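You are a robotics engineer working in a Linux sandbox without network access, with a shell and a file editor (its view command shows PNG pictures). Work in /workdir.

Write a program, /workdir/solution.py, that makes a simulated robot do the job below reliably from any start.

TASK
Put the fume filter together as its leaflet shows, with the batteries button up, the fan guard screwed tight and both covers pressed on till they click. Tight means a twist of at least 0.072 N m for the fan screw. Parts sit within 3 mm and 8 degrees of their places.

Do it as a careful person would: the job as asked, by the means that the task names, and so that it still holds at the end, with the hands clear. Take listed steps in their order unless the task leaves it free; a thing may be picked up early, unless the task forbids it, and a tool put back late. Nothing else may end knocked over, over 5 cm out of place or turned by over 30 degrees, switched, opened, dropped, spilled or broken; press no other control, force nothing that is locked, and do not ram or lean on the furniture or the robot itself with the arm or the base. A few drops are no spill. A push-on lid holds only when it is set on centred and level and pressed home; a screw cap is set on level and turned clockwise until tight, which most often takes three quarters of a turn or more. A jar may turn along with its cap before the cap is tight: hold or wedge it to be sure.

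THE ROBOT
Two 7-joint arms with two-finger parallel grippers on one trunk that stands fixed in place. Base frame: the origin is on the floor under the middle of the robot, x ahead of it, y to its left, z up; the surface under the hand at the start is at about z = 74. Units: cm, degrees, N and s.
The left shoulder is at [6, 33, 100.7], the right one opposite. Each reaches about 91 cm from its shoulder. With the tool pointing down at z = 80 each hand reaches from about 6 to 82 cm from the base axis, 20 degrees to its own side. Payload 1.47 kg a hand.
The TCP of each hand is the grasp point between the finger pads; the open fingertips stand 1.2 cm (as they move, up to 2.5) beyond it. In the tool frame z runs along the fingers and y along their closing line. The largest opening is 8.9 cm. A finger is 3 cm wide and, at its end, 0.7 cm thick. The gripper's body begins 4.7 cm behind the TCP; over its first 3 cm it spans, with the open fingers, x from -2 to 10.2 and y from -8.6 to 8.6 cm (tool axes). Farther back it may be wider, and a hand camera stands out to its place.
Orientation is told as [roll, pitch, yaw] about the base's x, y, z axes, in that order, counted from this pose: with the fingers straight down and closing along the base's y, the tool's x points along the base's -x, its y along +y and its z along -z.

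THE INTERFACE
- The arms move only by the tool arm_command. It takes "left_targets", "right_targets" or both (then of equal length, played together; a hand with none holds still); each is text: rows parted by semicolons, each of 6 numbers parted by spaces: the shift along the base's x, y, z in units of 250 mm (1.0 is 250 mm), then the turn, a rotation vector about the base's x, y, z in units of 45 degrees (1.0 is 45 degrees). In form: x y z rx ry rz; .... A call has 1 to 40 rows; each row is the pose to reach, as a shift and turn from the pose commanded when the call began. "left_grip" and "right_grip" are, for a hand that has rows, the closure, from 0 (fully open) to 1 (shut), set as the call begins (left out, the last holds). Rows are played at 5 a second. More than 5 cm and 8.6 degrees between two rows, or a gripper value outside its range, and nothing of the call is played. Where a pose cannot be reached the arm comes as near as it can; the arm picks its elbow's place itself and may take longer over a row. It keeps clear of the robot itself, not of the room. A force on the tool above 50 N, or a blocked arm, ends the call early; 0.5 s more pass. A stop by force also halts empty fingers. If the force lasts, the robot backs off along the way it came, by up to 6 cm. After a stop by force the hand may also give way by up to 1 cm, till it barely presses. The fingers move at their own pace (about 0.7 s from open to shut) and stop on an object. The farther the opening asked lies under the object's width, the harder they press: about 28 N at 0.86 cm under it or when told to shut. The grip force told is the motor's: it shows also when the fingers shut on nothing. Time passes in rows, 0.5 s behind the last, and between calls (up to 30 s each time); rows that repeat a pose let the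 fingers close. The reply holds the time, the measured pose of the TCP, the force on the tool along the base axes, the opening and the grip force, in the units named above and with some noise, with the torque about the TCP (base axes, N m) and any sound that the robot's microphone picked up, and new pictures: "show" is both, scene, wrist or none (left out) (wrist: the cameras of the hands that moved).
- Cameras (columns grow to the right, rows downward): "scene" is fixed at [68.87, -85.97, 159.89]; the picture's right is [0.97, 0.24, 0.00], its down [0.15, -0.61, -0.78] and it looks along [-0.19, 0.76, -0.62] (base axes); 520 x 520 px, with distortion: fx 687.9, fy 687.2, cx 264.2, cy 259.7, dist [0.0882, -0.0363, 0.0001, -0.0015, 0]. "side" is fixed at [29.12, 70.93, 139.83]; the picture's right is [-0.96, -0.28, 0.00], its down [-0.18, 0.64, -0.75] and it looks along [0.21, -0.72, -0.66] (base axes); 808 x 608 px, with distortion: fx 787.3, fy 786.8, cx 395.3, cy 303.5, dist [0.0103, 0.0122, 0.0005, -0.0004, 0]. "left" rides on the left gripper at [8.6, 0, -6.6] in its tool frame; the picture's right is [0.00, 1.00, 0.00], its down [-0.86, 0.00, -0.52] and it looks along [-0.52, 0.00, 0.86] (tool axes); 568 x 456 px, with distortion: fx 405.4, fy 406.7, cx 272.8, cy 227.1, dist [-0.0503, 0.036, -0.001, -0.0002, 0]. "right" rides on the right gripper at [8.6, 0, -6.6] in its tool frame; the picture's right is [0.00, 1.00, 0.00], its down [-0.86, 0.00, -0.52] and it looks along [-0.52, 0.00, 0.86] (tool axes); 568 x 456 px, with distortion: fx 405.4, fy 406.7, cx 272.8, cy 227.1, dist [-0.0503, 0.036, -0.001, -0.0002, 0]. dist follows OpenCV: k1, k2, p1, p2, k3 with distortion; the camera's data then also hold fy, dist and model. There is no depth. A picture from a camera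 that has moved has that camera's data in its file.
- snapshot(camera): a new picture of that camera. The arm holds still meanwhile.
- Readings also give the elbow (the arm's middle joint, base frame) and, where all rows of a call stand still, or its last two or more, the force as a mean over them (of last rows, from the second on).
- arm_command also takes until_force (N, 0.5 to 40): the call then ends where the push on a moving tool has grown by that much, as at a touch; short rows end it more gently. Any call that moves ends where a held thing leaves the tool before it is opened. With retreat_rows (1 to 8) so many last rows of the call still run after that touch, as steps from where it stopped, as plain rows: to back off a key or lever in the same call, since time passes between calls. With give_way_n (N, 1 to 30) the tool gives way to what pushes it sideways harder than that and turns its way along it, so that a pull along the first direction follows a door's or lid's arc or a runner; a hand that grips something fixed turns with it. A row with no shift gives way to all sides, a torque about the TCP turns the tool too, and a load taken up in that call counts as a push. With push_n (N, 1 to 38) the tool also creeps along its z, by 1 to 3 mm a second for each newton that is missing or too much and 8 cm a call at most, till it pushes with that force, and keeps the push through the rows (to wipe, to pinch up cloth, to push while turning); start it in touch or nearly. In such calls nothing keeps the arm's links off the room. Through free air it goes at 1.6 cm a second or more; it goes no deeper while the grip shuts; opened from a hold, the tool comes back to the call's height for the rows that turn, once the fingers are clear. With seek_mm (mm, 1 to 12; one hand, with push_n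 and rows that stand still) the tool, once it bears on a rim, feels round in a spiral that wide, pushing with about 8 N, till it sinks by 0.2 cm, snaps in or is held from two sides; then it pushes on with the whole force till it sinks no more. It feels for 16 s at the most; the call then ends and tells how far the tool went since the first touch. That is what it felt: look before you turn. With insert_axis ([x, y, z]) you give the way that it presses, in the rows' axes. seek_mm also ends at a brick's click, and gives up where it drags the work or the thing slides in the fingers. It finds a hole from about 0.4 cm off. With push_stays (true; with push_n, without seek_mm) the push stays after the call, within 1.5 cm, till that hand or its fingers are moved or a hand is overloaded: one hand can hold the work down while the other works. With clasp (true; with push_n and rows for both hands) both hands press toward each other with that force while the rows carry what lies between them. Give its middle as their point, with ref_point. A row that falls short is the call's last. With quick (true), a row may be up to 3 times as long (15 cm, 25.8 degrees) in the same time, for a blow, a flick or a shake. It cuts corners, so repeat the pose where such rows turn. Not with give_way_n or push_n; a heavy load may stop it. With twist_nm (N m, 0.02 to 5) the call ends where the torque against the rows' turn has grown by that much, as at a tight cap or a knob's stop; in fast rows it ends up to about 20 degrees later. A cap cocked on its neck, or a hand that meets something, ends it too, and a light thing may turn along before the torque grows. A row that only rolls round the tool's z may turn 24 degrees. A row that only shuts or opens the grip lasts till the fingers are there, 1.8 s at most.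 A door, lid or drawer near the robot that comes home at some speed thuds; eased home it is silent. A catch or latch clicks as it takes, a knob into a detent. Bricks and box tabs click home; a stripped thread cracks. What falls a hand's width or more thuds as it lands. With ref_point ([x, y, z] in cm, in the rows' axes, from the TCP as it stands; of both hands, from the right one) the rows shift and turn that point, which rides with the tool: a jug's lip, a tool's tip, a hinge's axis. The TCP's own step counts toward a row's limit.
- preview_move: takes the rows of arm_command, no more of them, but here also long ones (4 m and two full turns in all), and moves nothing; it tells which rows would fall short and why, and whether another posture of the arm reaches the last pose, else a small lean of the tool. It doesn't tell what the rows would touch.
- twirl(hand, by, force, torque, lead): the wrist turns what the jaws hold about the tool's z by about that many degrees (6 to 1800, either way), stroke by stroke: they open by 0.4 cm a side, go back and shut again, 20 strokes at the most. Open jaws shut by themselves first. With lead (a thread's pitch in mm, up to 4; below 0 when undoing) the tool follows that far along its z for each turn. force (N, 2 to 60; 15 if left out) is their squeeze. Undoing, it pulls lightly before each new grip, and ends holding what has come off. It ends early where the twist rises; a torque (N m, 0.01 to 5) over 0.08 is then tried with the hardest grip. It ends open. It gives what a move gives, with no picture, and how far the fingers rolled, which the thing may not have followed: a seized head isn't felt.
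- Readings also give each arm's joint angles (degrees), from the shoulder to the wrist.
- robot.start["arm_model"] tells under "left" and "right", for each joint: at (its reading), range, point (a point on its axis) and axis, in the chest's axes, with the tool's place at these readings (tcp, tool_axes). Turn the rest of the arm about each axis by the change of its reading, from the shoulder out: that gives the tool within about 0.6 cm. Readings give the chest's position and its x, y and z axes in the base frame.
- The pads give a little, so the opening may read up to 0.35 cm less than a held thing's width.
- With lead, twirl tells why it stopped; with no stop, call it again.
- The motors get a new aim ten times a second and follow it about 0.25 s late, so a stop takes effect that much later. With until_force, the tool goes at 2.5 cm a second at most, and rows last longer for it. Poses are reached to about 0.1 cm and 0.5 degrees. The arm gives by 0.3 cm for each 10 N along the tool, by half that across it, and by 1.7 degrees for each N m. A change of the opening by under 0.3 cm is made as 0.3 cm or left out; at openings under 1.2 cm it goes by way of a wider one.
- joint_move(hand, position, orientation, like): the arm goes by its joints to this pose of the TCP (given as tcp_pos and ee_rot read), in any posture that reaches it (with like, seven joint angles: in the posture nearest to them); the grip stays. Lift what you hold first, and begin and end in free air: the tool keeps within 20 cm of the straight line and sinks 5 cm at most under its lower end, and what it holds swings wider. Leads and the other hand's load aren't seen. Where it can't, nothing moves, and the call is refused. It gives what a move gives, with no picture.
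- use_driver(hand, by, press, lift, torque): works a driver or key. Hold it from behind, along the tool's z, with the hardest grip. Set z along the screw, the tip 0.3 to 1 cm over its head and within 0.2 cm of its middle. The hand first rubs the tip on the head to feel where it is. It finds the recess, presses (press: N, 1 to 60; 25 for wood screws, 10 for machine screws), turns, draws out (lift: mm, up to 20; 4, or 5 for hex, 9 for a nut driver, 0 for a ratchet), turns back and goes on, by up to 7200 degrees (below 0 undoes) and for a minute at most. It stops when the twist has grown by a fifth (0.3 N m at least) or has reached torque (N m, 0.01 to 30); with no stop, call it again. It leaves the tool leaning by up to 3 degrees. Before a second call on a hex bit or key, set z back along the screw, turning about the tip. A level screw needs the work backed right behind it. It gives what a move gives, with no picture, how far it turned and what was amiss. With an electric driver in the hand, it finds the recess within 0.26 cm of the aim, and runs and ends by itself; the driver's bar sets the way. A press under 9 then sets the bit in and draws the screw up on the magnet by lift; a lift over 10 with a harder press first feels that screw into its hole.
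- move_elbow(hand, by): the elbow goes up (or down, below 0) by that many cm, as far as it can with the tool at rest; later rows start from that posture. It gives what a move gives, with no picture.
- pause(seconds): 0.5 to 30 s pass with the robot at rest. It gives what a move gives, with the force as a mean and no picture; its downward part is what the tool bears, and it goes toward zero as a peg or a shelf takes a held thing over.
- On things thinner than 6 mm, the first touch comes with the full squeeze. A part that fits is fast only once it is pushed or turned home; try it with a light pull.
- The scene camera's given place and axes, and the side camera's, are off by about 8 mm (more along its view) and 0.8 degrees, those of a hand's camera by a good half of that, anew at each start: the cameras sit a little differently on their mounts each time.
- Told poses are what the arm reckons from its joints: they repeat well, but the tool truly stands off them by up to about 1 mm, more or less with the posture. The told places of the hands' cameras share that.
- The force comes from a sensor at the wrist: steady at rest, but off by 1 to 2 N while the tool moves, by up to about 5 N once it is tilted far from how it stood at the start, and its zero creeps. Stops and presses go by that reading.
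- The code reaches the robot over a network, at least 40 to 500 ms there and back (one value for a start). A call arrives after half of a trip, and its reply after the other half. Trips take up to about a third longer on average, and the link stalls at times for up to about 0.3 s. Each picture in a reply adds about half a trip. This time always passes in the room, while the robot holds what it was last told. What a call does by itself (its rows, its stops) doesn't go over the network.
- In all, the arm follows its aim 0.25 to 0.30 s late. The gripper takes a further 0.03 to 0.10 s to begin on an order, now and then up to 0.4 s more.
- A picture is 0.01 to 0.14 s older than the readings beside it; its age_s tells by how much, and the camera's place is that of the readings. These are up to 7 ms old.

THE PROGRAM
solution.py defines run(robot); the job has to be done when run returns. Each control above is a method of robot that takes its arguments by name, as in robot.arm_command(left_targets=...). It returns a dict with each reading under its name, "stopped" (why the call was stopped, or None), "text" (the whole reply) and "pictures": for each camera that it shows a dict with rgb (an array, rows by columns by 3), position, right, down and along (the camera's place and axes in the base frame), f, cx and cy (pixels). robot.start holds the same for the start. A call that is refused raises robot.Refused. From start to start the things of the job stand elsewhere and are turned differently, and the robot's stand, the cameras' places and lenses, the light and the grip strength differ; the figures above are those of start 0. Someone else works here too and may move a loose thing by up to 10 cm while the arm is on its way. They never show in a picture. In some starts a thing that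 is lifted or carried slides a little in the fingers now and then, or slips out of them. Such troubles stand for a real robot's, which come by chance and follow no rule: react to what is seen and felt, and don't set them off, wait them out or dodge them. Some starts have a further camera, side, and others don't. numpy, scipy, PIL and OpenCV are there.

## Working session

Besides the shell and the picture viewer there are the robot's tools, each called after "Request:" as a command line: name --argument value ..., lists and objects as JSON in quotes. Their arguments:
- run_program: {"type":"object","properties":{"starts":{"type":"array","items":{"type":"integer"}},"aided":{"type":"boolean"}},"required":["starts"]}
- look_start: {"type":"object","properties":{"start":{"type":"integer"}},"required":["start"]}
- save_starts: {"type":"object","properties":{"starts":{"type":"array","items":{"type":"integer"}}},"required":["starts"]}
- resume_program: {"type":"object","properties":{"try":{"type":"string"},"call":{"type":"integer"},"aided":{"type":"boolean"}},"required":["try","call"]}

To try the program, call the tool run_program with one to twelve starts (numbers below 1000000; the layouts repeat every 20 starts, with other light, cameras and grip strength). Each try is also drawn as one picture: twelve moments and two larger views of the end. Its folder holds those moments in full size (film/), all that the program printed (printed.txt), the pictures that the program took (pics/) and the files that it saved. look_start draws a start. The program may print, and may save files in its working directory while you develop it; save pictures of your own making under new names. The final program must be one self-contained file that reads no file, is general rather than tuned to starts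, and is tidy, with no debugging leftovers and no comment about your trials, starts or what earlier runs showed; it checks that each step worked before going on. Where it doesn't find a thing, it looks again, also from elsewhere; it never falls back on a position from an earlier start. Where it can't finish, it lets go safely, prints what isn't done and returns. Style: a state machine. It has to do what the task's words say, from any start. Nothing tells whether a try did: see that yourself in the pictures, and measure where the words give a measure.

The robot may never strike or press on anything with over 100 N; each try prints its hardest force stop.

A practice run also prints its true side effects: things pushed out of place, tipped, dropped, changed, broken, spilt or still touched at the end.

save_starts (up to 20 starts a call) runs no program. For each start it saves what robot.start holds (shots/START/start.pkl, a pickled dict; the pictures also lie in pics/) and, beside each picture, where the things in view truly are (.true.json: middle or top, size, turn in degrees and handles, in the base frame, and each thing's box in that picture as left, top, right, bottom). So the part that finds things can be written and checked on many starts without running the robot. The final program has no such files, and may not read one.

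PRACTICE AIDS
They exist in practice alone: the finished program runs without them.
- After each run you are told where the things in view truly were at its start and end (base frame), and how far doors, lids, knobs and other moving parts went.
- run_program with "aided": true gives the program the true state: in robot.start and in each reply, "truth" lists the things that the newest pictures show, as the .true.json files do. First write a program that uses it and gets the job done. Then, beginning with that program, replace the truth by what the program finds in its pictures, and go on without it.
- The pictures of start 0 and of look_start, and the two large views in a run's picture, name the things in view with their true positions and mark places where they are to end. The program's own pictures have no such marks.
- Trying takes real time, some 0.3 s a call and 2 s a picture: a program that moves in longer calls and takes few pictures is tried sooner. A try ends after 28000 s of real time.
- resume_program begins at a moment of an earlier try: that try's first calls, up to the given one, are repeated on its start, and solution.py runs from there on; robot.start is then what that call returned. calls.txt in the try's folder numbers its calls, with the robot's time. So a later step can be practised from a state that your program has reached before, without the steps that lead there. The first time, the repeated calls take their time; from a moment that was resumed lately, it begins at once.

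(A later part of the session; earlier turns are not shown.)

```bash
cd /workdir; wc -l src/*.py tmp/*.py; cat src/head.py src/a_geometry.py src/b_robot_model.py
```

```text
   150 src/a_geometry.py
   102 src/b_robot_model.py
   333 src/c_vision.py
   178 src/d_things.py
   115 src/e_calibration.py
   186 src/f_search.py
   222 src/g_planning.py
    93 src/h_arm.py
    10 src/head.py
  1389 tmp/_all.py
    60 tmp/base.py
     5 tmp/build.py
    22 tmp/cam.py
    43 tmp/collect.py
    19 tmp/dev.py
    98 tmp/exp1.py
    18 tmp/fing.py
    57 tmp/fit_housing.py
    22 tmp/kin.py
    55 tmp/lib.py
    14 tmp/mont.py
     1 tmp/opt.py
    16 tmp/pnp.py
     7 tmp/run1.py
   117 tmp/run2.py
    52 tmp/run3.py
    15 tmp/t_b1.py
    14 tmp/t_cal.py
    32 tmp/t_col.py
     6 tmp/t_creep.py
     9 tmp/t_d1.py
    17 tmp/t_d2.py
    29 tmp/t_d3.py
    12 tmp/t_f4.py
    10 tmp/t_f5.py
    20 tmp/t_f6.py
    16 tmp/t_fing.py
    17 tmp/t_fing2.py
    17 tmp/t_fing3.py
    13 tmp/t_m1.py
    23 tmp/t_m2.py
    20 tmp/t_m3.py
    13 tmp/t_m4.py
    23 tmp/t_plan.py
    16 tmp/t_s1.py
    15 tmp/t_s2.py
     8 tmp/t_spot.py
  3729 total
import functools
import itertools
import math
from dataclasses import dataclass, field

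import cv2
import numpy as np
from scipy import ndimage
from scipy.spatial.transform import Rotation

# --------------------------------------------------------------------------- geometry
# A pose is a 4 x 4 matrix. Lengths are in cm, angles in degrees.

X, Y, Z = np.eye(3)


def unit(v):
    v = np.asarray(v, float)
    return v / np.maximum(np.linalg.norm(v, axis=-1, keepdims=True), 1e-12)


def shift(x=0.0, y=0.0, z=0.0):
    pose = np.eye(4)
    pose[:3, 3] = x, y, z
    return pose


def turn(axis, degrees):
    pose = np.eye(4)
    pose[:3, :3] = cv2.Rodrigues(unit(axis) * math.radians(degrees))[0]
    return pose


def nudge(step):
    """The pose of six numbers: a shift and a rotation vector."""
    pose = shift(*step[:3])
    pose[:3, :3] = cv2.Rodrigues(np.radians(step[3:]))[0]
    return pose


def rotation_vector(matrix):
    return Rotation.from_matrix(matrix[:3, :3]).as_rotvec(degrees=True)


def inverse(pose):
    back = np.eye(4)
    back[:3, :3] = pose[:3, :3].T
    back[:3, 3] = -pose[:3, :3].T @ pose[:3, 3]
    return back


def place(pose, points):
    return np.asarray(points, float) @ pose[:3, :3].T + pose[:3, 3]


def placed_at(pose, point):
    """The same orientation at another point."""
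    moved = pose.copy()
    moved[:3, 3] = point
    return moved


def raised(pose, height):
    return shift(z=height) @ pose


def frame(z_axis, y_hint, origin=(0, 0, 0)):
    z_axis = unit(z_axis)
    x_axis = unit(np.cross(y_hint, z_axis))
    pose = shift(*origin)
    pose[:3, :3] = np.column_stack([x_axis, np.cross(z_axis, x_axis), z_axis])
    return pose


def angle_between(a, b):
    return math.degrees(math.acos(np.clip(np.dot(unit(a), unit(b)), -1.0, 1.0)))


def distance(pose_a, pose_b):
    return float(np.linalg.norm(pose_a[:3, 3] - pose_b[:3, 3]))


def compass(count):
    """Level unit vectors, evenly spread."""
    angles = np.linspace(0, 2 * np.pi, count, endpoint=False)
    return np.c_[np.cos(angles), np.sin(angles), np.zeros(count)]


DOWN = turn(Y, 180)  # the tool at roll, pitch and yaw zero
CUBE = np.array(list(itertools.product((-1.0, 1.0), repeat=3)))


class Boxes:
    """Oriented boxes: middles (n, 3), axes (n, 3, 3) as columns, half sizes (n, 3)."""

    def __init__(self, middles=(), axes=(), halves=()):
        self.middles = np.reshape(middles, (-1, 3)).astype(float)
        self.axes = np.reshape(axes, (-1, 3, 3)).astype(float)
        self.halves = np.reshape(halves, (-1, 3)).astype(float)

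    @classmethod
    def spanning(cls, *spans):
        """Boxes along the axes, each given as (x0, x1, y0, y1, z0, z1)."""
        ends = np.reshape(spans, (-1, 3, 2))
        return cls(ends.mean(2), [np.eye(3)] * len(ends), np.abs(np.diff(ends)) / 2)

    @classmethod
    def bar(cls, start, end, half_width, half_depth, side=X):
        """A box from one point to another, half_depth thick toward side."""
        axes = frame(np.subtract(end, start), side)[:3, :3]
        length = np.linalg.norm(np.subtract(end, start))
        return cls(np.add(start, end) / 2, axes, (half_width, half_depth, length / 2))

    @classmethod
    def rod(cls, radius, low, high):
        """A six-sided prism round the z axis."""
        slab = cls.spanning((-radius, radius, -0.5 * radius, 0.5 * radius, low, high))
        return slab + slab.at(turn(Z, 60)) + slab.at(turn(Z, 120))

    def __add__(self, other):
        return Boxes(np.r_[self.middles, other.middles], np.r_[self.axes, other.axes],
                     np.r_[self.halves, other.halves])

    def at(self, pose):
        return Boxes(place(pose, self.middles), pose[:3, :3] @ self.axes, self.halves)

    def grown(self, margin):
        return Boxes(self.middles, self.axes, self.halves + margin)

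    def corners(self):
        return self.middles[:, None] + (CUBE * self.halves[:, None]) @ self.axes.swapaxes(1, 2)

    def gap(self, other, far=3.0):
        """The least distance to the other boxes, up to far; below zero where they overlap."""
        apart = other.middles[None] - self.middles[:, None]
        spans = [np.abs(b.axes) @ b.halves[..., None] for b in (self, other)]
        near = (np.abs(apart) < spans[0][:, None, :, 0] + spans[1][None, :, :, 0] + far).all(2)
        mine, theirs = np.nonzero(near)
        if not len(mine):
            return far
        a, b = self.axes[mine].swapaxes(1, 2), other.axes[theirs].swapaxes(1, 2)
        crossed = unit(np.cross(a[:, :, None], b[:, None]).reshape(-1, 9, 3) + 1e-9)
        tests = np.concatenate([a, b, crossed], 1)
        gaps = (np.abs(tests @ apart[mine, theirs][..., None])
                - np.abs(tests @ self.axes[mine]) @ self.halves[mine][..., None]
                - np.abs(tests @ other.axes[theirs]) @ other.halves[theirs][..., None])
        return min(far, float(gaps.max(1).min()))

    def hide(self, eye, points):
        """Which points lie behind or in one of the boxes, as seen from eye."""
        if not len(self.middles) or not len(points):
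            return np.zeros(len(points), bool)
        origin = (eye - self.middles)[:, None] @ self.axes
        ray = (points - eye)[None] @ self.axes
        ray = np.where(np.abs(ray) < 1e-9, 1e-9, ray)
        one, two = (-self.halves[:, None] - origin) / ray, (self.halves[:, None] - origin) / ray
        enter, leave = np.minimum(one, two).max(2), np.maximum(one, two).min(2)
        return ((enter < leave) & (enter < 1) & (leave > 0)).any(0)


# --------------------------------------------------------------------------- the robot's shape

HANDS = ("right", "left")
SIDE = {"right": -1.0, "left": 1.0}
OPEN = 8.89
LENS = frame((-0.5158, 0, 0.8567), (-0.8567, 0, -0.5158), (8.6, 0, -6.6))  # camera in the tool
UPPER_ARM, FOREARM, WRIST_OFFSET, WRIST_TO_TCP = (5.25, 29.3), (-7.75, 34.25), 7.6, 24.7
JOINT_RANGE = np.array([[-170, 170], [-110, 112], [-170, 170], [32, 170],
                        [-170, 170], [14, 165], [-168, 168]])
ARM_BASES = Boxes.spanning((-2, 14, 25, 41, 60, 108), (-2, 14, -41, -25, 60, 108), (-12, 14, -45, 45, 0, 75))


def fingertip(width):
    """How far the fingertips stand beyond the TCP at an opening."""
    return math.sqrt(5.5 ** 2 - (width / 2 - 0.9) ** 2) - 3.0


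@functools.lru_cache(maxsize=256)
def finger_boxes(width):
    tip, inner = fingertip(width), width / 2
    boxes = Boxes()
    for side in (-1, 1):
        boxes += Boxes.spanning(
            (-1.55, 1.55, side * inner, side * (inner + 0.72), tip - 1.2, tip),
            (-1.6, 1.6, side * inner, side * (inner + 1.35), tip - 4.4, tip - 1.2))
    return boxes


@functools.lru_cache(maxsize=256)
def hand_boxes(width):
    """The fingers' links, the gripper's body and the camera, in the tool frame."""
    tip, inner = fingertip(width), width / 2
    boxes = Boxes()
    for side in (-1, 1):
        boxes += Boxes.bar((0, side * (inner + 0.7), tip - 3.9),
                           (0, side * (inner + 3.0), tip - 6.6), 1.0, 1.6)
    return (boxes + Boxes.bar((3, 0, -12.8), (8.5, 0, -8.8), 0.7, 0.7, Y)
            + Boxes.spanning((-2.6, 2.6, -5.4, 5.4, -7.7, -4.7), (-3.8, 3.8, -5.4, 5.4, -19, -7.7),
                             (-6.1, -3.0, -2.5, 2.5, -12.3, -7.8))
            + Boxes.spanning((-1.5, 1.5, -1.3, 1.3, -3.0, 0.0)).at(LENS))


def posture(hand, tool):
    """Joint angles with the elbow up and the arm's joints in the room; None out of reach."""
    mirror = np.diag([1.0, -SIDE[hand], 1.0, 1.0])
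    tool = mirror @ tool @ mirror
    shoulder, way = np.array([6.0, -33.0, 100.7]), tool[:3, 2]
    flange = tool[:3, 3] - WRIST_TO_TCP * way - shoulder
    upper, fore = math.hypot(*UPPER_ARM), math.hypot(*FOREARM)
    forearm = unit([flange[0], flange[1], -0.3 * np.linalg.norm(flange)])
    for _ in range(12):
        wrist = flange - WRIST_OFFSET * unit(forearm - forearm @ way * way)
        span = min(np.linalg.norm(wrist), upper + fore - 1e-6)
        bend = math.acos(max(-1.0, (span ** 2 - upper ** 2 - fore ** 2) / (2 * upper * fore)))
        swing = math.atan2(wrist[1], wrist[0])
        lean = (math.atan2(math.hypot(*wrist[:2]), wrist[2])
                - math.atan2(fore * math.sin(bend), upper + fore * math.cos(bend)))
        pitch = lean + bend - math.atan2(*FOREARM)
        out = np.array([math.cos(swing), math.sin(swing), 0.0])
        forearm = unit(0.4 * forearm + math.sin(pitch) * out + math.cos(pitch) * Z)
    swing, pitch, lift = np.degrees([swing, pitch, lean - math.atan2(*UPPER_ARM)])
    rest = (turn(Y, -pitch) @ turn(Z, -swing) @ tool @ turn(Z, 180))[:3, :3]
    angles = np.r_[swing, lift, 0.0, pitch - lift, np.degrees(
        [math.atan2(rest[1, 2], rest[0, 2]), math.acos(min(1.0, rest[2, 2])),
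         math.atan2(rest[2, 1], -rest[2, 0])])]
    if (angles < JOINT_RANGE[:, 0]).any() or (angles > JOINT_RANGE[:, 1]).any():
        return None
    elbow = upper * (math.sin(lean) * out + math.cos(lean) * Z)
    return angles, place(mirror, shoulder + np.array([elbow, wrist, flange]))


def arm_boxes(joints, tool):
    """Forearm and wrist, from the elbow, the wrist's middle and the last joint."""
    elbow, wrist, flange = joints
    across = np.cross(flange - wrist, tool[:3, 2])
    return (Boxes.bar(elbow, wrist, 5.5, 5.5, across)
            + Boxes.bar(wrist - 4.5 * unit(flange - wrist), flange, 4.8, 7.0, across)
            + Boxes.bar(flange - 4 * tool[:3, 2], flange + 7 * tool[:3, 2], 4.2, 4.2, across))


def forward(hand, angles):
    """The tool's pose and the arm's joints, as posture gives them, at these joint angles."""
    mirror = np.diag([1.0, -SIDE[hand], 1.0, 1.0])
    elbow = (shift(6, -33, 100.7) @ turn(Z, angles[0]) @ turn(Y, angles[1]) @ turn(Z, angles[2])
             @ shift(UPPER_ARM[0], 0, UPPER_ARM[1]) @ turn(Y, angles[3]))
    wrist = elbow @ shift(FOREARM[0], 0, FOREARM[1]) @ turn(Z, angles[4]) @ turn(Y, angles[5])
    flange = wrist @ shift(x=-WRIST_OFFSET)
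    tool = flange @ turn(Z, angles[6] + 180) @ shift(z=WRIST_TO_TCP)
    return mirror @ tool @ mirror, place(mirror, [p[:3, 3] for p in (elbow, wrist, flange)])


def facing(hand, yaw, pitch=0.0):
    """The tool pointing down, turned inward by yaw; at a pitch of 31 its camera looks down."""
    return turn(Z, SIDE[hand] * yaw) @ turn(Y, pitch) @ DOWN


def aimed_at(attitude, point, away):
    """The tool's pose, in this attitude, whose camera sees a point from so far away."""
    camera = placed_at(attitude, (0, 0, 0)) @ LENS
    return placed_at(attitude, point - away * camera[:3, 2] - camera[:3, 3])
```

```bash
cd /workdir; cat src/c_vision.py
```

```text
# --------------------------------------------------------------------------- pictures and edges

@dataclass
class Mount:
    """How a hand's camera and its fingers stand off their told poses, and the camera's cast."""
    camera: np.ndarray = field(default_factory=lambda: np.eye(4))
    tool: np.ndarray = field(default_factory=lambda: np.eye(4))
    white: np.ndarray = field(default_factory=lambda: np.zeros(2))


def ramp(values, none, full):
    return np.clip((values - none) / (full - none), 0, 1)


def local_median(image):
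    small = ndimage.median_filter(image[2::4, 2::4], 13, mode="nearest")
    return cv2.resize(small, image.shape[::-1])


class View:
    """One picture of a hand camera, with where it was taken."""

    def __init__(self, picture, width, mount):
        self.width, self.mount = width, mount
        self.rgb = picture["rgb"].astype(np.float32)
        self.soft = cv2.GaussianBlur(self.rgb, (0, 0), 1.0)
        self.told = frame(picture["along"], picture["down"], picture["position"])
        self.focal = np.array([picture["f"], picture.get("fy", picture["f"])])
        self.centre = np.array([picture["cx"], picture["cy"]])
        self.dist = np.array(picture.get("dist", np.zeros(5)), float)
        self.size = np.array(self.rgb.shape[1::-1])

    @property
    def pose(self):
        return self.told @ self.mount.camera

    @property
    def tool(self):
        return self.told @ inverse(LENS) @ self.mount.tool

    @property
    def eye(self):
        return self.pose[:3, 3]

    def project(self, points, camera=None):
        local = place(inverse(self.pose if camera is None else camera), points)
        flat = np.clip(local[..., :2] / np.maximum(local[..., 2:], 0.5), -1.5, 1.5)
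        x, y = flat[..., 0], flat[..., 1]
        k1, k2, p1, p2, k3 = self.dist
        r2 = x * x + y * y
        radial = 1 + r2 * (k1 + r2 * (k2 + r2 * k3))
        bent = np.stack([x * radial + 2 * p1 * x * y + p2 * (r2 + 2 * x * x),
                         y * radial + 2 * p2 * x * y + p1 * (r2 + 2 * y * y)], -1)
        return bent * self.focal + self.centre

    def rays(self, pixels):
        matrix = np.array([[self.focal[0], 0, self.centre[0]],
                           [0, self.focal[1], self.centre[1]], [0, 0, 1]])
        flat = cv2.undistortPoints(np.reshape(pixels, (-1, 1, 2)).astype(float), matrix, self.dist)
        return unit(np.c_[flat[:, 0], np.ones(len(flat))]) @ self.pose[:3, :3].T

    def on_level(self, pixels, height):
        """Where the pixels' rays meet a level plane."""
        rays = self.rays(pixels)
        return self.eye + rays * (height - self.eye[2]) / np.minimum(rays[:, 2:], -0.05)

    def sample(self, pixels, image=None):
        pixels = pixels.astype(np.float32)
        return cv2.remap(self.rgb if image is None else image, pixels[..., 0], pixels[..., 1],
                         cv2.INTER_LINEAR, borderMode=cv2.BORDER_REPLICATE)

    def inside(self, pixels, border=4):
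        return ((pixels > border) & (pixels < self.size - 1 - border)).all(-1)

    def fingers(self, margin=0.2):
        inner, tip = self.width / 2, fingertip(self.width)
        links = Boxes.spanning(*((-1.6, 1.6, side * inner, side * (inner + 2), tip - 6, tip - 3.5)
                                 for side in (-1, 1)))
        return (finger_boxes(self.width) + links).grown(margin).at(self.tool)

    def outline(self, boxes):
        """A mask of the pixels that the boxes cover."""
        mask = np.zeros(self.rgb.shape[:2], np.uint8)
        for corners in self.project(boxes.corners()):
            cv2.fillConvexPoly(mask, cv2.convexHull(np.round(corners).astype(np.int32)), 1)
        return mask

    @property
    def free(self):
        """A mask of the pixels that the hand's own fingers leave free."""
        return 1 - self.outline(self.fingers())

    def tint(self):
        """How much greener and how much bluer than red each pixel is."""
        logs = np.log(self.soft + 4)
        return logs[..., 1:] - logs[..., :1]

    def likeness(self):
        """For each colour of the parts, how well each pixel fits it, from 0 to 1."""
        green, blue = np.moveaxis(self.tint - self.mount.white.astype(np.float32), 2, 0)
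        light = np.log(self.soft.max(2) + 4)
        light -= np.percentile(light, 75)
        grey = ramp(blue, -0.26, -0.12) * ramp(blue, 0.5, 0.35) * ramp(green - blue, 0.2, 0.1)
        dark = grey * ramp(light, -0.35, -0.65)
        orange = ramp(green, -0.22, -0.34)
        yellow = ramp(blue - 1.3 * green, -0.38, -0.58)
        odd = [np.abs(image - local_median(image)) for image in (blue, light)]
        return {"green": ramp(green - 0.6 * blue, 0.13, 0.24) * ramp(green, 0.08, 0.2),
                "blue": ramp(blue, 0.33, 0.5) * ramp(blue - green, 0.1, 0.25),
                "steel": ramp(blue, 0.04, 0.13) * ramp(blue, 0.5, 0.35) * ramp(green - blue, 0.03, -0.03),
                "yellow": yellow, "dark": dark, "orange": orange,
                "dark or orange": np.maximum(dark, orange), "dark or yellow": np.maximum(dark, yellow),
                "shiny": ramp(odd[0] + 0.3 * odd[1], 0.07, 0.2)}


class Edges:
    """Points on edges: each with the edge's way, the normals of the two faces that meet
    there, and the way to its darker side (zero where either side may be darker).
    Between the facets of a round wall an edge shows only as part of the outline."""

    def __init__(self, rows=()):
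        self.rows = np.reshape(rows, (-1, 5, 3)).astype(float)
        self.points, self.ways, self.first, self.second, self.dark = self.rows.swapaxes(0, 1)

    def __add__(self, other):
        return Edges(np.r_[self.rows, other.rows])

    def at(self, pose):
        rows = self.rows @ pose[:3, :3].T
        rows[:, 0] += pose[:3, 3]
        return Edges(rows)

    @classmethod
    def line(cls, start, end, first, second, dark=(0, 0, 0), spacing=0.25):
        way = np.subtract(end, start)
        length = np.linalg.norm(way)
        inset = min(0.15 / length, 0.3)
        steps = np.linspace(inset, 1 - inset, max(2, round(length / spacing)))
        return cls([(start + step * way, way / length, first, second, dark) for step in steps])

    @classmethod
    def ring(cls, middle, radius, dark=0.0, normal=Z, rim=False):
        """A level circle; dark is 1 where its inside is darker, -1 where its outside is."""
        return cls([(middle + radius * out, np.cross(Z, out), normal, out if rim else normal,
                     -dark * out) for out in compass(max(14, round(radius * 25)))])

    @classmethod
    def wall(cls, radius, low, high, dark=0.0, spacing=0.25):
        """A round wall about the z axis, dark as for a ring."""
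        outs, edges = compass(36), cls()
        for one, two in zip(outs, np.roll(outs, 1, 0)):
            out = unit(one + two)
            edges += cls.line(radius * out + low * Z, radius * out + high * Z, one, two,
                              -dark * out, spacing)
        return edges

    @classmethod
    def cylinder(cls, radius, low, high, spacing=0.25):
        return (cls.wall(radius, low, high, spacing=spacing) + cls.ring(high * Z, radius, rim=True)
                + cls.ring(low * Z, radius, normal=-Z, rim=True))

    @classmethod
    def skin(cls, loops, borders):
        """A smooth body through loops of points, which run anticlockwise and from below.
        borders gives the darker side for the loops at which its colour changes."""
        along, upward = np.roll(loops, -1, 1) - loops, np.diff(loops, axis=0)
        faces, none = unit(np.cross(along[:-1] + along[1:], upward)), np.zeros_like(upward)
        middles, along = loops + along / 2, unit(along)
        hoops = np.stack([middles[1:-1], along[1:-1], faces[1:], faces[:-1], none[1:]], 2)
        edges = (cls(np.stack([loops[:-1] + upward / 2, unit(upward), faces, np.roll(faces, 1, 1), none], 2))
                 + cls(hoops[(faces[1:] * faces[:-1]).sum(2) < 0.9995]))
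        for k, dark in borders.items():
            edges += cls(np.stack([middles[k], along[k], faces[k], faces[k], dark * upward[k]], 1))
        return edges

    @classmethod
    def rectangle(cls, middle, length, width, dark=0.0, normal=Z):
        """A level rectangle, dark as for a ring."""
        edges = cls()
        for out, along, reach, half in ((X, Y, length / 2, width / 2), (Y, X, width / 2, length / 2)):
            for side in (-1, 1):
                centre = middle + side * reach * out
                edges += cls.line(centre - half * along, centre + half * along,
                                  normal, normal, -dark * side * out)
        return edges

    @classmethod
    def box(cls, size):
        half, edges = np.diag(size) / 2, cls()
        for axis in range(3):
            for one, two in itertools.product((-1, 1), repeat=2):
                a, b = one * half[axis - 1], two * half[axis - 2]
                edges += cls.line(a + b - half[axis], a + b + half[axis], unit(a), unit(b))
        return edges


def box_skin(size, spacing=0.55):
    """Patches of a box's surface: their middles, and normals as long as their areas."""
    patches = []
    for axis, side in itertools.product(range(3), (-1, 1)):
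        counts = [1 if k == axis else max(2, round(size[k] / spacing)) for k in range(3)]
        steps = [[side / 2] if k == axis else (np.arange(n) + 0.5) / n - 0.5 for k, n in enumerate(counts)]
        normal = side * np.eye(3)[axis] * np.prod(size) / size[axis] / np.prod(counts)
        patches += [(np.multiply(step, size), normal) for step in itertools.product(*steps)]
    return np.array(patches)


def round_skin(radius, low, high, spacing=0.45, ends=True):
    """Patches of a cylinder about the z axis, as box_skin gives them."""
    count, outs = max(2, round((high - low) / spacing)), compass(12)
    patches = [(radius * out + z * Z, out * math.pi * radius * (high - low) / (6 * count))
               for z in low + (np.arange(count) + 0.5) * (high - low) / count for out in outs]
    return np.array(patches + [(0.7 * radius * out + z * Z, side * Z * math.pi * radius ** 2 / 6)
                               for z, side in ((low, -1), (high, 1)) for out in outs[::2] if ends])


@dataclass
class Marks:
    """Edge points of a model and where they were found in one view."""
    view: View
    points: np.ndarray
    pixels: np.ndarray
    normals: np.ndarray
    weights: np.ndarray

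    def errors(self, pose, camera=None):
        """How far the model's points lie off the edges found, in pixels."""
        off = self.view.project(place(pose, self.points), camera) - self.pixels
        return (off * self.normals).sum(1)

    def support(self, pose, tolerance=0.9):
        """How many of the model's points have an edge right there."""
        return float(self.weights @ (np.abs(self.errors(pose)) < tolerance))


def edge_strength(slope, darker):
    """The strength of colour slopes; zero where they darken toward the wrong side."""
    return np.sqrt((slope ** 2).mean(-1)) * (slope.sum(-1) * darker[:, None] <= 0)


def best_slide(view, pixels, normals, darker, slide):
    """The shift of up to slide pixels that lays the whole model best on the picture's edges."""
    steps = np.linspace(-slide, slide, 2 * math.ceil(slide / 1.5) + 1)
    shifts = np.stack(np.meshgrid(steps, steps), -1).reshape(-1, 2)
    some = slice(None, None, 1 + len(pixels) // 160)
    spots, normals = pixels[some, None] + shifts, normals[some, None]
    slope = (view.sample(spots + 1.2 * normals, view.soft)
             - view.sample(spots - 1.2 * normals, view.soft)) / 2.4
    strength = edge_strength(slope, darker[some])
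    merit = (strength / (strength + 3)).mean(0) * (1 - 0.04 * (shifts ** 2).sum(1) / slide ** 2)
    return shifts[merit.argmax()]


def find_marks(view, edges, pose, reach, screens, slide=0):
    """Looks across each visible edge of a model, up to reach pixels, for the picture's edge."""
    seen = edges.at(pose)
    sight = unit(view.eye - seen.points)
    first, second = (seen.first * sight).sum(1), (seen.second * sight).sum(1)
    bend = 1 - (seen.first * seen.second).sum(1)
    facing = np.where((bend > 1e-6) & (bend < 0.2), first * second < 0, np.maximum(first, second) > 0.08)
    pixels = view.project(seen.points)
    keep = facing & view.inside(pixels) & (np.linalg.norm(np.cross(seen.ways, sight), axis=1) > 0.25)
    keep[keep] = ~screens.hide(view.eye, seen.points[keep])
    if not keep.any():
        return Marks(view, np.zeros((0, 3)), np.zeros((0, 2)), np.zeros((0, 2)), np.zeros(0))
    points, pixels = seen.points[keep], pixels[keep]
    ways = unit(view.project(points + 0.01 * seen.ways[keep]) - pixels)
    normals = ways[:, ::-1] * (1, -1)
    darker = np.sign(((view.project(points + 0.01 * seen.dark[keep]) - pixels) * normals).sum(1))
    if slide:
        pixels = pixels + best_slide(view, pixels, normals, darker, slide)
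    steps = np.arange(-reach - 3, reach + 3.01, 0.5)
    across = pixels[:, None] + steps[None, :, None] * normals[:, None]
    profile = sum(view.sample(across + beside * ways[:, None]) for beside in (-2, -0.7, 0.7, 2)) / 4
    strength = edge_strength(2 * ndimage.gaussian_filter1d(profile, 1.6, axis=1, order=1), darker)
    peaks = (strength >= np.roll(strength, 1, 1)) & (strength > np.roll(strength, -1, 1))
    merit = np.sqrt(strength) * np.exp(-0.8 * (steps / reach) ** 2) * peaks * (np.abs(steps) <= reach)
    best, each = np.clip(merit.argmax(1), 1, len(steps) - 2), np.arange(len(points))
    before, top, after = (strength[each, best + k] for k in (-1, 0, 1))
    offset = steps[best] + 0.25 * np.clip((after - before) / (2 * top - before - after + 1e-6), -1, 1)
    weights = np.clip((top - 0.6) / 2.5, 0, 1) * (merit[each, best] > 0)
    return Marks(view, edges.points[keep], pixels + offset[:, None] * normals, normals, weights)


def robust_solve(errors_of, weights, spreads, scale, prior=None, rounds=3):
    """Gauss-Newton for small steps that make the errors (pixels) least, with outliers
    beyond about scale left out. Each step is drawn to -prior as if known to its spread."""
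    spreads = np.asarray(spreads, float)
    prior = np.zeros(len(spreads)) if prior is None else prior
    errors = errors_of(np.zeros(len(spreads)))
    slopes = np.column_stack([(errors_of(1e-3 * way) - errors) / 1e-3 for way in np.eye(len(spreads))])
    step = np.zeros(len(spreads))
    for _ in range(rounds):
        trust = weights / (1 + ((errors + slopes @ step) / scale) ** 2) ** 2
        step = np.linalg.solve(slopes.T * trust @ slopes + np.diag(spreads ** -2.0),
                               -slopes.T * trust @ errors - prior / spreads ** 2)
    return step


FAR = ((5, 25), (4, 8), (3, 0), (3, 0), (2, 0), (2, 0))  # rounds of a fit: reach and slide
NEAR = ((4, 7), (4, 0), (3, 0), (2, 0))


@dataclass
class Fit:
    pose: np.ndarray
    marks: list

    @property
    def count(self):
        return sum(len(marks.points) for marks in self.marks)

    @property
    def share(self):
        """The share of the model's visible edges that the pictures bear out."""
        return sum(marks.support(self.pose) for marks in self.marks) / max(self.count, 12)


def fit_pose(views, edges, guess, spreads, rounds, screens=Boxes(), pivot=None):
    """Moves a model from a guess till its edges lie on the pictures'. The guess is good to its
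    spreads along and about the axes of pivot: by default the base's axes at the model's middle."""
    pivot = shift(*guess[:3, 3]) if pivot is None else pivot
    local, step = inverse(pivot) @ guess, np.zeros(6)
    for reach, slide in rounds:
        marks = [find_marks(view, edges, pivot @ nudge(step) @ local, reach, screens + view.fingers(), slide)
                 for view in views]
        step = step + robust_solve(
            lambda more: np.concatenate([m.errors(pivot @ nudge(step + more) @ local) for m in marks]),
            np.concatenate([m.weights for m in marks]), spreads, 30 if slide else reach / 2.5, step)
    return Fit(pivot @ nudge(step) @ local, marks)
```

```bash
cd /workdir; cat src/d_things.py src/e_calibration.py
```

```text
# --------------------------------------------------------------------------- the things
# The housing's frame lies in the middle of its deck, with x toward the fan.

DECK = 78.5            # where the search for the housing begins
BOARD_TOP, TABLE_TOP, COLLAR = -3.6, -4.5, 0.4
FAN_X, SCREW_Y, WELL_X, WELL_Y = 5.5, 2.7, -7.4, 1.2
SLOTS = ((-4.4, 1.08), (-2.5, 1.68), (-0.3, 1.68))
SLOT_LENGTH = 4.68


def housing_edges():
    edges = Edges.rectangle(np.zeros(3), 18.4, 8.0) + Edges.ring(FAN_X * X, 1.99, 1)
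    for side in (-1, 1):
        edges += Edges.ring(np.array([FAN_X, side * SCREW_Y, 0]), 0.245, 1)
        edges += Edges.ring(np.array([WELL_X, side * WELL_Y, COLLAR]), 0.935, 1)
    for x, width in SLOTS:
        edges += Edges.rectangle(np.array([x, 0, COLLAR]), width, SLOT_LENGTH, 1)
    return edges


HOUSING_EDGES = housing_edges()
HOUSING_BOXES = Boxes.spanning((-9.2, 9.2, -4, 4, BOARD_TOP, 0), (-5.2, 1.0, -2.6, 2.6, 0, COLLAR),
                               (-8.7, -6.1, -2.45, 2.45, 0, COLLAR),
                               (2.65, 8.35, -2, 2, 0, COLLAR), (4, 7, -3.75, 3.75, 0, COLLAR))
BOARD = (-33, 33, -22, 11)
BENCH_BOXES = Boxes.spanning((-80, 80, -60, 60, -12, TABLE_TOP), (*BOARD, -6, BOARD_TOP))
BLOCK_BOXES = Boxes.spanning(  # the wooden blocks that are fixed to the board
    (-10.1, 10.1, -3.6, 3.6, BOARD_TOP, -2.9), (-8.8, 8.8, -4.9, 4.9, BOARD_TOP, -2.9),
    (13.6, 19.4, -9.7, -7.3, BOARD_TOP, -2.3), (25.3, 27.7, -10.7, -8.3, BOARD_TOP, -0.6),
    (-27.8, -25.2, -7.2, -4.8, BOARD_TOP, -2.5))
LEAFLET_WIDTH, LEAFLET_LENGTH, LEAFLET_SLOPE = 42.0, 30.0, 62.0
LEAFLET_BOXES = Boxes.spanning((-LEAFLET_WIDTH / 2, LEAFLET_WIDTH / 2, 0, LEAFLET_LENGTH, -1.5, 0))


@dataclass(frozen=True)
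class Grip:
    """A way to hold an upright part. The fingers close along its axis `across`; the tool leans
    by tilt and passes the kind's anchor by offset; the fingertips go so deep beyond the anchor."""
    across: int
    tilt: float
    offset: float
    least: float
    most: float
    cost: float = 0.0
    fits: bool = False  # good for fitting the part into the housing


@dataclass(eq=False)
class Kind:
    name: str
    count: int
    size: tuple
    colour: str
    edges: Edges
    skin: np.ndarray
    boxes: Boxes
    turns: list  # the rotations that leave it the same
    rests: list  # the rotations in which it stays on a level surface, the handiest first
    grips: list
    anchor: float = 0.0
    tell: Edges = Edges()  # the edges that tell its top from its foot

    @property
    def is_round(self):
        return self.turns is ROUND

    def hull(self):
        """The points on which it may rest."""
        return self.edges.points[::1 + len(self.edges.points) // 250]

    def resting(self, rest):
        """Its pose over a level surface on which it rests in this rotation."""
        return raised(rest, -place(rest, self.edges.points)[:, 2].min())


UPRIGHT, FLAT, ON_EDGE, UPSIDE_DOWN = np.eye(4), turn(Y, 90), turn(X, 90), turn(X, 180)
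ROUND = [turn(Z, yaw) for yaw in range(0, 360, 15)]
HALF_TURN = [UPRIGHT, turn(Z, 180)]
ANY_END = HALF_TURN + [UPSIDE_DOWN, turn(Y, 180)]


def block_grips(size, bite, fitting, across=(0, 1)):
    """Grips of a block, at least bite deep; fitting gives the cost of each axis that may fit it."""
    least, most = bite - size[2] / 2, min(size[2] / 2, 2.4 - size[2] / 2)
    grips = [Grip(axis, 0, offset, least, most, fitting.get(axis, 0.5) + abs(offset), axis in fitting)
             for axis in across for offset in (0, 0.4, -0.4)]
    for axis, tilt, side in itertools.product(across, (20, 35, 45, 60, 90, 120, 135, 180), (1, -1)):
        lean = math.radians(tilt)
        reach = (abs(math.cos(lean)) * size[2] + math.sin(lean) * size[1 - axis]) / 2
        grips += [Grip(axis, side * tilt, offset, bite - reach, min(0.6, 3.4 - reach),
                       1 + tilt / 30 + abs(offset)) for offset in (0, 0.6, -0.6)]
    return grips


def block(name, count, size, colour, turns, bite, fitting, marks=Edges(), tell=Edges()):
    rests = [UPRIGHT, FLAT, ON_EDGE] + [UPSIDE_DOWN] * (turns is HALF_TURN)
    return Kind(name, count, size, colour, Edges.box(np.array(size) - 0.02) + marks, box_skin(size),
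                Boxes(np.zeros(3), np.eye(3), np.array(size) / 2), turns, rests,
                block_grips(size, bite, fitting), tell=tell)


def cover(name, size, colour):
    hollow = Edges.rectangle(-size[2] / 2 * Z, size[0] - 0.45, size[1] - 0.45, 1, -Z)
    return block(name, 1, size, colour, HALF_TURN, 1.0, {1: 0}, tell=hollow)


def opening_edges(top, *rings):
    """The openings in the top of the fan or its guard."""
    edges = Edges.ring(top * Z, 2.1, 1)
    for radius, dark in rings:
        edges += Edges.ring(top * Z, radius, dark)
    for side in (-1, 1):
        edges += Edges.ring(np.array([0, side * SCREW_Y, top]), 0.305, 1)
    return edges


BATTERY = Kind("battery", 2, (1.8, 1.8, 5.2), "green",
               Edges.cylinder(0.9, -2.57, 2.42) + Edges.ring(2.45 * Z, 0.69),
               round_skin(0.9, -2.6, 2.45, ends=False), Boxes.rod(0.9, -2.6, 2.6), ROUND,
               [UPRIGHT, FLAT, UPSIDE_DOWN], block_grips((1.8, 1.8, 5.2), 1.0, {1: 0}, (1,)),
               tell=Edges.ring(2.6 * Z, 0.28, rim=True) + Edges.wall(0.28, 2.45, 2.6))
FILTER = block("yellow filter", 1, (1.0, 4.6, 5.2), "yellow", ANY_END, 1.0, {0: 0, 1: 0.6})
FILTER.skin = FILTER.skin[(np.abs(FILTER.skin[:, 0, 1:]) > (1.9, 2.2)).any(1)]  # its frame alone is yellow
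CARTRIDGE = block("carbon cartridge", 2, (1.6, 4.6, 5.2), "dark", ANY_END, 1.0, {1: 0})
FAN = block("fan", 1, (5.0, 6.8, 1.4), "dark or orange", HALF_TURN, 0.6, {0: 0, 1: 0.2}, opening_edges(0.7))
GUARD = block("fan guard", 1, (5.6, 7.4, 0.9), "steel", HALF_TURN, 0.45, {0: 0, 1: 0.2},
              opening_edges(0.45, (1.73, -1), (1.5, 1), (1.17, -1), (0.95, 1)))
BLUE_COVER = cover("blue cover", (6.7, 5.7, 2.4), "blue")
GREEN_COVER = cover("green cover", (3.1, 5.4, 2.4), "green")
HEAD, SCREW_TIP = 1.05, -1.3  # the middle of a screw's head and its tip, along the screw
SCREW = Kind("screw", 2, (0.9, 0.9, 2.6), "shiny",
             Edges.cylinder(0.45, 0.82, 1.28, 0.1) + Edges.wall(0.24, -1.2, 0.8, spacing=0.12)
             + Edges.ring(SCREW_TIP * Z, 0.16, normal=-Z, rim=True),
             np.r_[round_skin(0.45, 0.8, 1.3, 0.2), round_skin(0.24, SCREW_TIP, 0.8, 0.2, False)],
             Boxes.rod(0.45, 0.8, 1.3) + Boxes.rod(0.24, SCREW_TIP, 0.8), ROUND,
             [turn(Y, 84), UPSIDE_DOWN],
             [Grip(1, tilt, -1.17, 0.15, 0.3, abs(tilt - 30) / 20, True) for tilt in (24, 28, 33, 38)]
             + [Grip(1, side * tilt, side * offset, 0.1, 0.47, 1 + abs(tilt - 84) / 20 + abs(offset) / 4)
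                for tilt, offset in ((84, 0), (84, 0.8), (84, -0.8), (84, 1.25), (84, -1.25),
                                     (60, -1.1), (105, 1.1), (140, 1.17))
                for side in (1, -1)], HEAD)


def handle_edges():
    """The driver's handle: square with round corners, black between a yellow collar and cap."""
    heights = np.array([-0.25, 0.05, 0.3, 0.77, 1.0, 1.25, 1.5, 1.8, 2.1, 2.4, 2.7, 3.0, 3.3, 3.6,
                        3.95, 4.25, 4.45, 4.6, 4.69, 4.74])
    radii = np.array([1.24, 1.34, 1.31, 1.25, 1.32, 1.41, 1.47, 1.54, 1.57, 1.59, 1.59, 1.59, 1.59, 1.6,
                      1.61, 1.53, 1.34, 1.07, 0.58, 0.02])
    outs = compass(36)
    outs = outs / (np.abs(outs) ** 2.8).sum(1, keepdims=True) ** (1 / 2.8) * (0.97, 1.03, 1)
    return Edges.skin(radii[:, None, None] * outs + heights[:, None, None] * Z, {3: 1, 14: -1})


DRIVER_TIP = -4.75
DRIVER = Kind("screwdriver", 1, (3.1, 3.3, 9.5), "dark or yellow",
              handle_edges() + Edges.cylinder(0.25, DRIVER_TIP + 0.4, -0.3),
              np.r_[round_skin(1.6, 1.3, 4.6, 0.6), round_skin(1.3, -0.25, 1.3, 0.6, False)],
              Boxes.rod(1.7, 1.4, 4.75) + Boxes.rod(1.35, -0.3, 1.4) + Boxes.rod(0.3, DRIVER_TIP, -0.3),
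              HALF_TURN, [turn(Y, 88), turn(X, 88)],
              [Grip(axis, tilt, 0, 1.0 - abs(tilt) / 60, 2.2 - abs(tilt) / 40, abs(tilt) / 20, True)
               for axis in (0, 1) for tilt in (0, 30, -30, 45, -45, 60, -60)], 2.9)
KINDS = (DRIVER, FAN, BLUE_COVER, GREEN_COVER, GUARD, BATTERY, CARTRIDGE, FILTER, SCREW)  # as searched for
STAND = shift(26.5, -9.5, BOARD_TOP - DRIVER_TIP)


@dataclass(eq=False)
class Part:
    kind: Kind
    pose: np.ndarray
    fitted: bool = False

    @property
    def boxes(self):
        return self.kind.boxes.at(self.pose)


# --------------------------------------------------------------------------- calibration

def finger_edges():
    """The outline of the open fingers as the hand's camera sees it, in the tool frame."""
    edges = Edges()
    for side in (-1, 1):
        for start, end, dark in FINGER_OUTLINE:
            start, end = (np.add(p, (0, OPEN / 2, fingertip(OPEN))) * (1, side, 1) for p in (start, end))
            edges += Edges.line(start, end, X, -Z, dark * (1, side, 1), 0.1)
    return edges


FINGER_OUTLINE = (((-1.1, 0, -0.095), (1.1, 0, -0.095), -Z), ((-1.48, 0, -0.4), (-1.48, 0, -3.0), X),
                  ((1.6, 0.675, -0.4), (1.6, 0.675, -1.7), -Y), ((1.45, 0.2, -0.082), (1.45, 0.7, -0.082), -Z))
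FINGER_EDGES = finger_edges()


def plan_view(view, pose, half_size, scale):
    """A view laid flat on the xy plane of a pose, and where that shows something."""
    xs, ys = (np.arange(-half, half + 1e-6, 1 / scale) for half in half_size)
    points = place(pose, np.stack([*np.meshgrid(xs, ys), np.zeros((len(ys), len(xs)))], -1))
    pixels = view.project(points)
    return view.sample(pixels, view.soft), view.inside(pixels) & (view.sample(pixels, view.free) > 0)


def spot_housing(view):
    """The housing's rough pose in a view and how well it matches, from 0 to 1."""
    scale, half = 5, 34
    middle = view.on_level(view.centre, DECK)[0]
    picture, shown = plan_view(view, shift(*middle), (half, half), scale)
    shade = np.log(picture[..., 2] + 10)
    shade = np.where(shown, shade, np.median(shade[shown])).astype(np.float32)
    x, y = np.meshgrid(np.arange(-50, 51) / scale, np.arange(-24, 25) / scale)
    pattern = np.where((np.abs(x) < 9.2) & (np.abs(y) < 4), 1.0, 0.5)
    pattern[(np.hypot(x - FAN_X, y) < 2) | (np.hypot(x - WELL_X, np.abs(y) - WELL_Y) < 0.94)] = 0.2
    for slot_x, width in SLOTS:
        pattern[(np.abs(x - slot_x) < width / 2) & (np.abs(y) < SLOT_LENGTH / 2)] = 0.0
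    pattern = cv2.GaussianBlur(pattern.astype(np.float32), (0, 0), 0.8)
    grain = np.random.default_rng(0).normal(0, 0.03, shade.shape).astype(np.float32)
    best = (None, 0.0)
    for yaw in range(0, 360, 5):
        spin = cv2.getRotationMatrix2D((half * scale, half * scale), yaw, 1)
        turned = cv2.warpAffine(shade, spin, shade.shape, borderMode=cv2.BORDER_REPLICATE) + grain
        _, match, _, (column, row) = cv2.minMaxLoc(
            cv2.matchTemplate(turned, pattern, cv2.TM_CCOEFF_NORMED))
        if match > best[1]:
            offset = shift((column + 50) / scale - half, (row + 24) / scale - half)
            best = (shift(*middle) @ turn(Z, yaw) @ offset, match)
    return best


def mark_housing(view, housing):
    """The housing's edges in a view whose camera may sit well off its told place."""
    guesses = [view.pose @ nudge((0, 0, depth, 0, 0, roll)) @ inverse(view.pose) @ housing
               for depth in (-0.7, 0, 0.7) for roll in (-1, 0, 1)]
    fits = [fit_pose([view], HOUSING_EDGES, guess, (3,) * 6, FAR, view.fingers(0.6)) for guess in guesses]
    return max(fits, key=lambda fit: fit.share)


def calibrate(views, housing):
    """Sets one hand's mount from its views of the housing and of its own open fingers.
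    Returns the housing's pose, or None where too few views show it."""
    mount = views[0].mount
    fits = [mark_housing(view, housing) for view in views]
    seen = [fit.marks[0] for fit in fits if fit.share > 0.75 and fit.count > 200]
    if len(seen) < 4:
        return None

    spreads = np.ravel([(0.6,) * 6, (0.1, 0.1, 0.04, 0.03, 0.03, 0.1), (2, 2, 1, 0.1, 0.1, 3)]
                       + [(0.04,) * 3 + (0.08,) * 3] * len(seen))

    def errors(values, fingers):
        camera, tool, pose, *wobbles = (nudge(step) for step in values.reshape(-1, 6))
        return np.concatenate(
            [marks.errors(housing @ pose, marks.view.told @ camera @ wobble)
             for marks, wobble in zip(seen, wobbles)]
            + [marks.errors(inverse(LENS) @ tool, camera) for marks in fingers])

    def improved(values, scale, fingers):
        weights = np.concatenate([marks.weights for marks in seen + fingers])
        values = values + robust_solve(lambda more: errors(values + more, fingers),
                                       weights, spreads, scale, values)
        mount.camera, mount.tool = nudge(values[:6]), nudge(values[6:12])
        return values

    values = np.zeros(len(spreads))
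    for scale in (100, 20, 3, 1):
        values = improved(values, scale, [])
    for reach, slide in ((8, 16), (8, 0), (5, 0), (3, 0), (2, 0)):
        fingers = [find_marks(view, FINGER_EDGES, view.tool, reach, Boxes(), slide) for view in views]
        values = improved(values, 0.7 * reach, fingers)
    deck = place(housing, [[(x, y, 0) for x in range(-8, 3) for y in (-3.3, 3.3)]])
    mount.white = np.median([marks.view.sample(marks.view.project(deck), marks.view.tint)[0]
                             for marks in seen], (0, 1))
    return housing @ nudge(values[12:18])


def spot_leaflet(views, housing):
    """The pose of the leaflet's foot: the first long edge behind the board. None if there is none."""
    scale, half, found = 10, (36, 3), []
    for yaw in np.arange(-4, 4.1, 0.5):
        strip = housing @ shift(0, 15, TABLE_TOP) @ turn(Z, yaw)
        steps = shown = 0
        for view in views:
            picture, seen = plan_view(view, strip, half, scale)
            shade, seen = np.log(picture.mean(2) + 4), seen[3:] & seen[:-3]
            steps, shown = steps + seen * np.clip(shade[3:] - shade[:-3], -0.15, 0.15), shown + seen
        runs = ndimage.uniform_filter1d(steps / np.maximum(shown, 1), int(LEAFLET_WIDTH * scale), 1, mode="constant")
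        runs *= np.linspace(1.25, 0.75, len(runs))[:, None]
        row, column = np.unravel_index(runs.argmax(), runs.shape)
        found.append((runs.max(), strip @ shift(column / scale - half[0], (row + 1.5) / scale - half[1])))
    strength, foot = max(found, key=lambda entry: entry[0])
    return foot @ turn(X, LEAFLET_SLOPE) if strength > 0.03 else None
```

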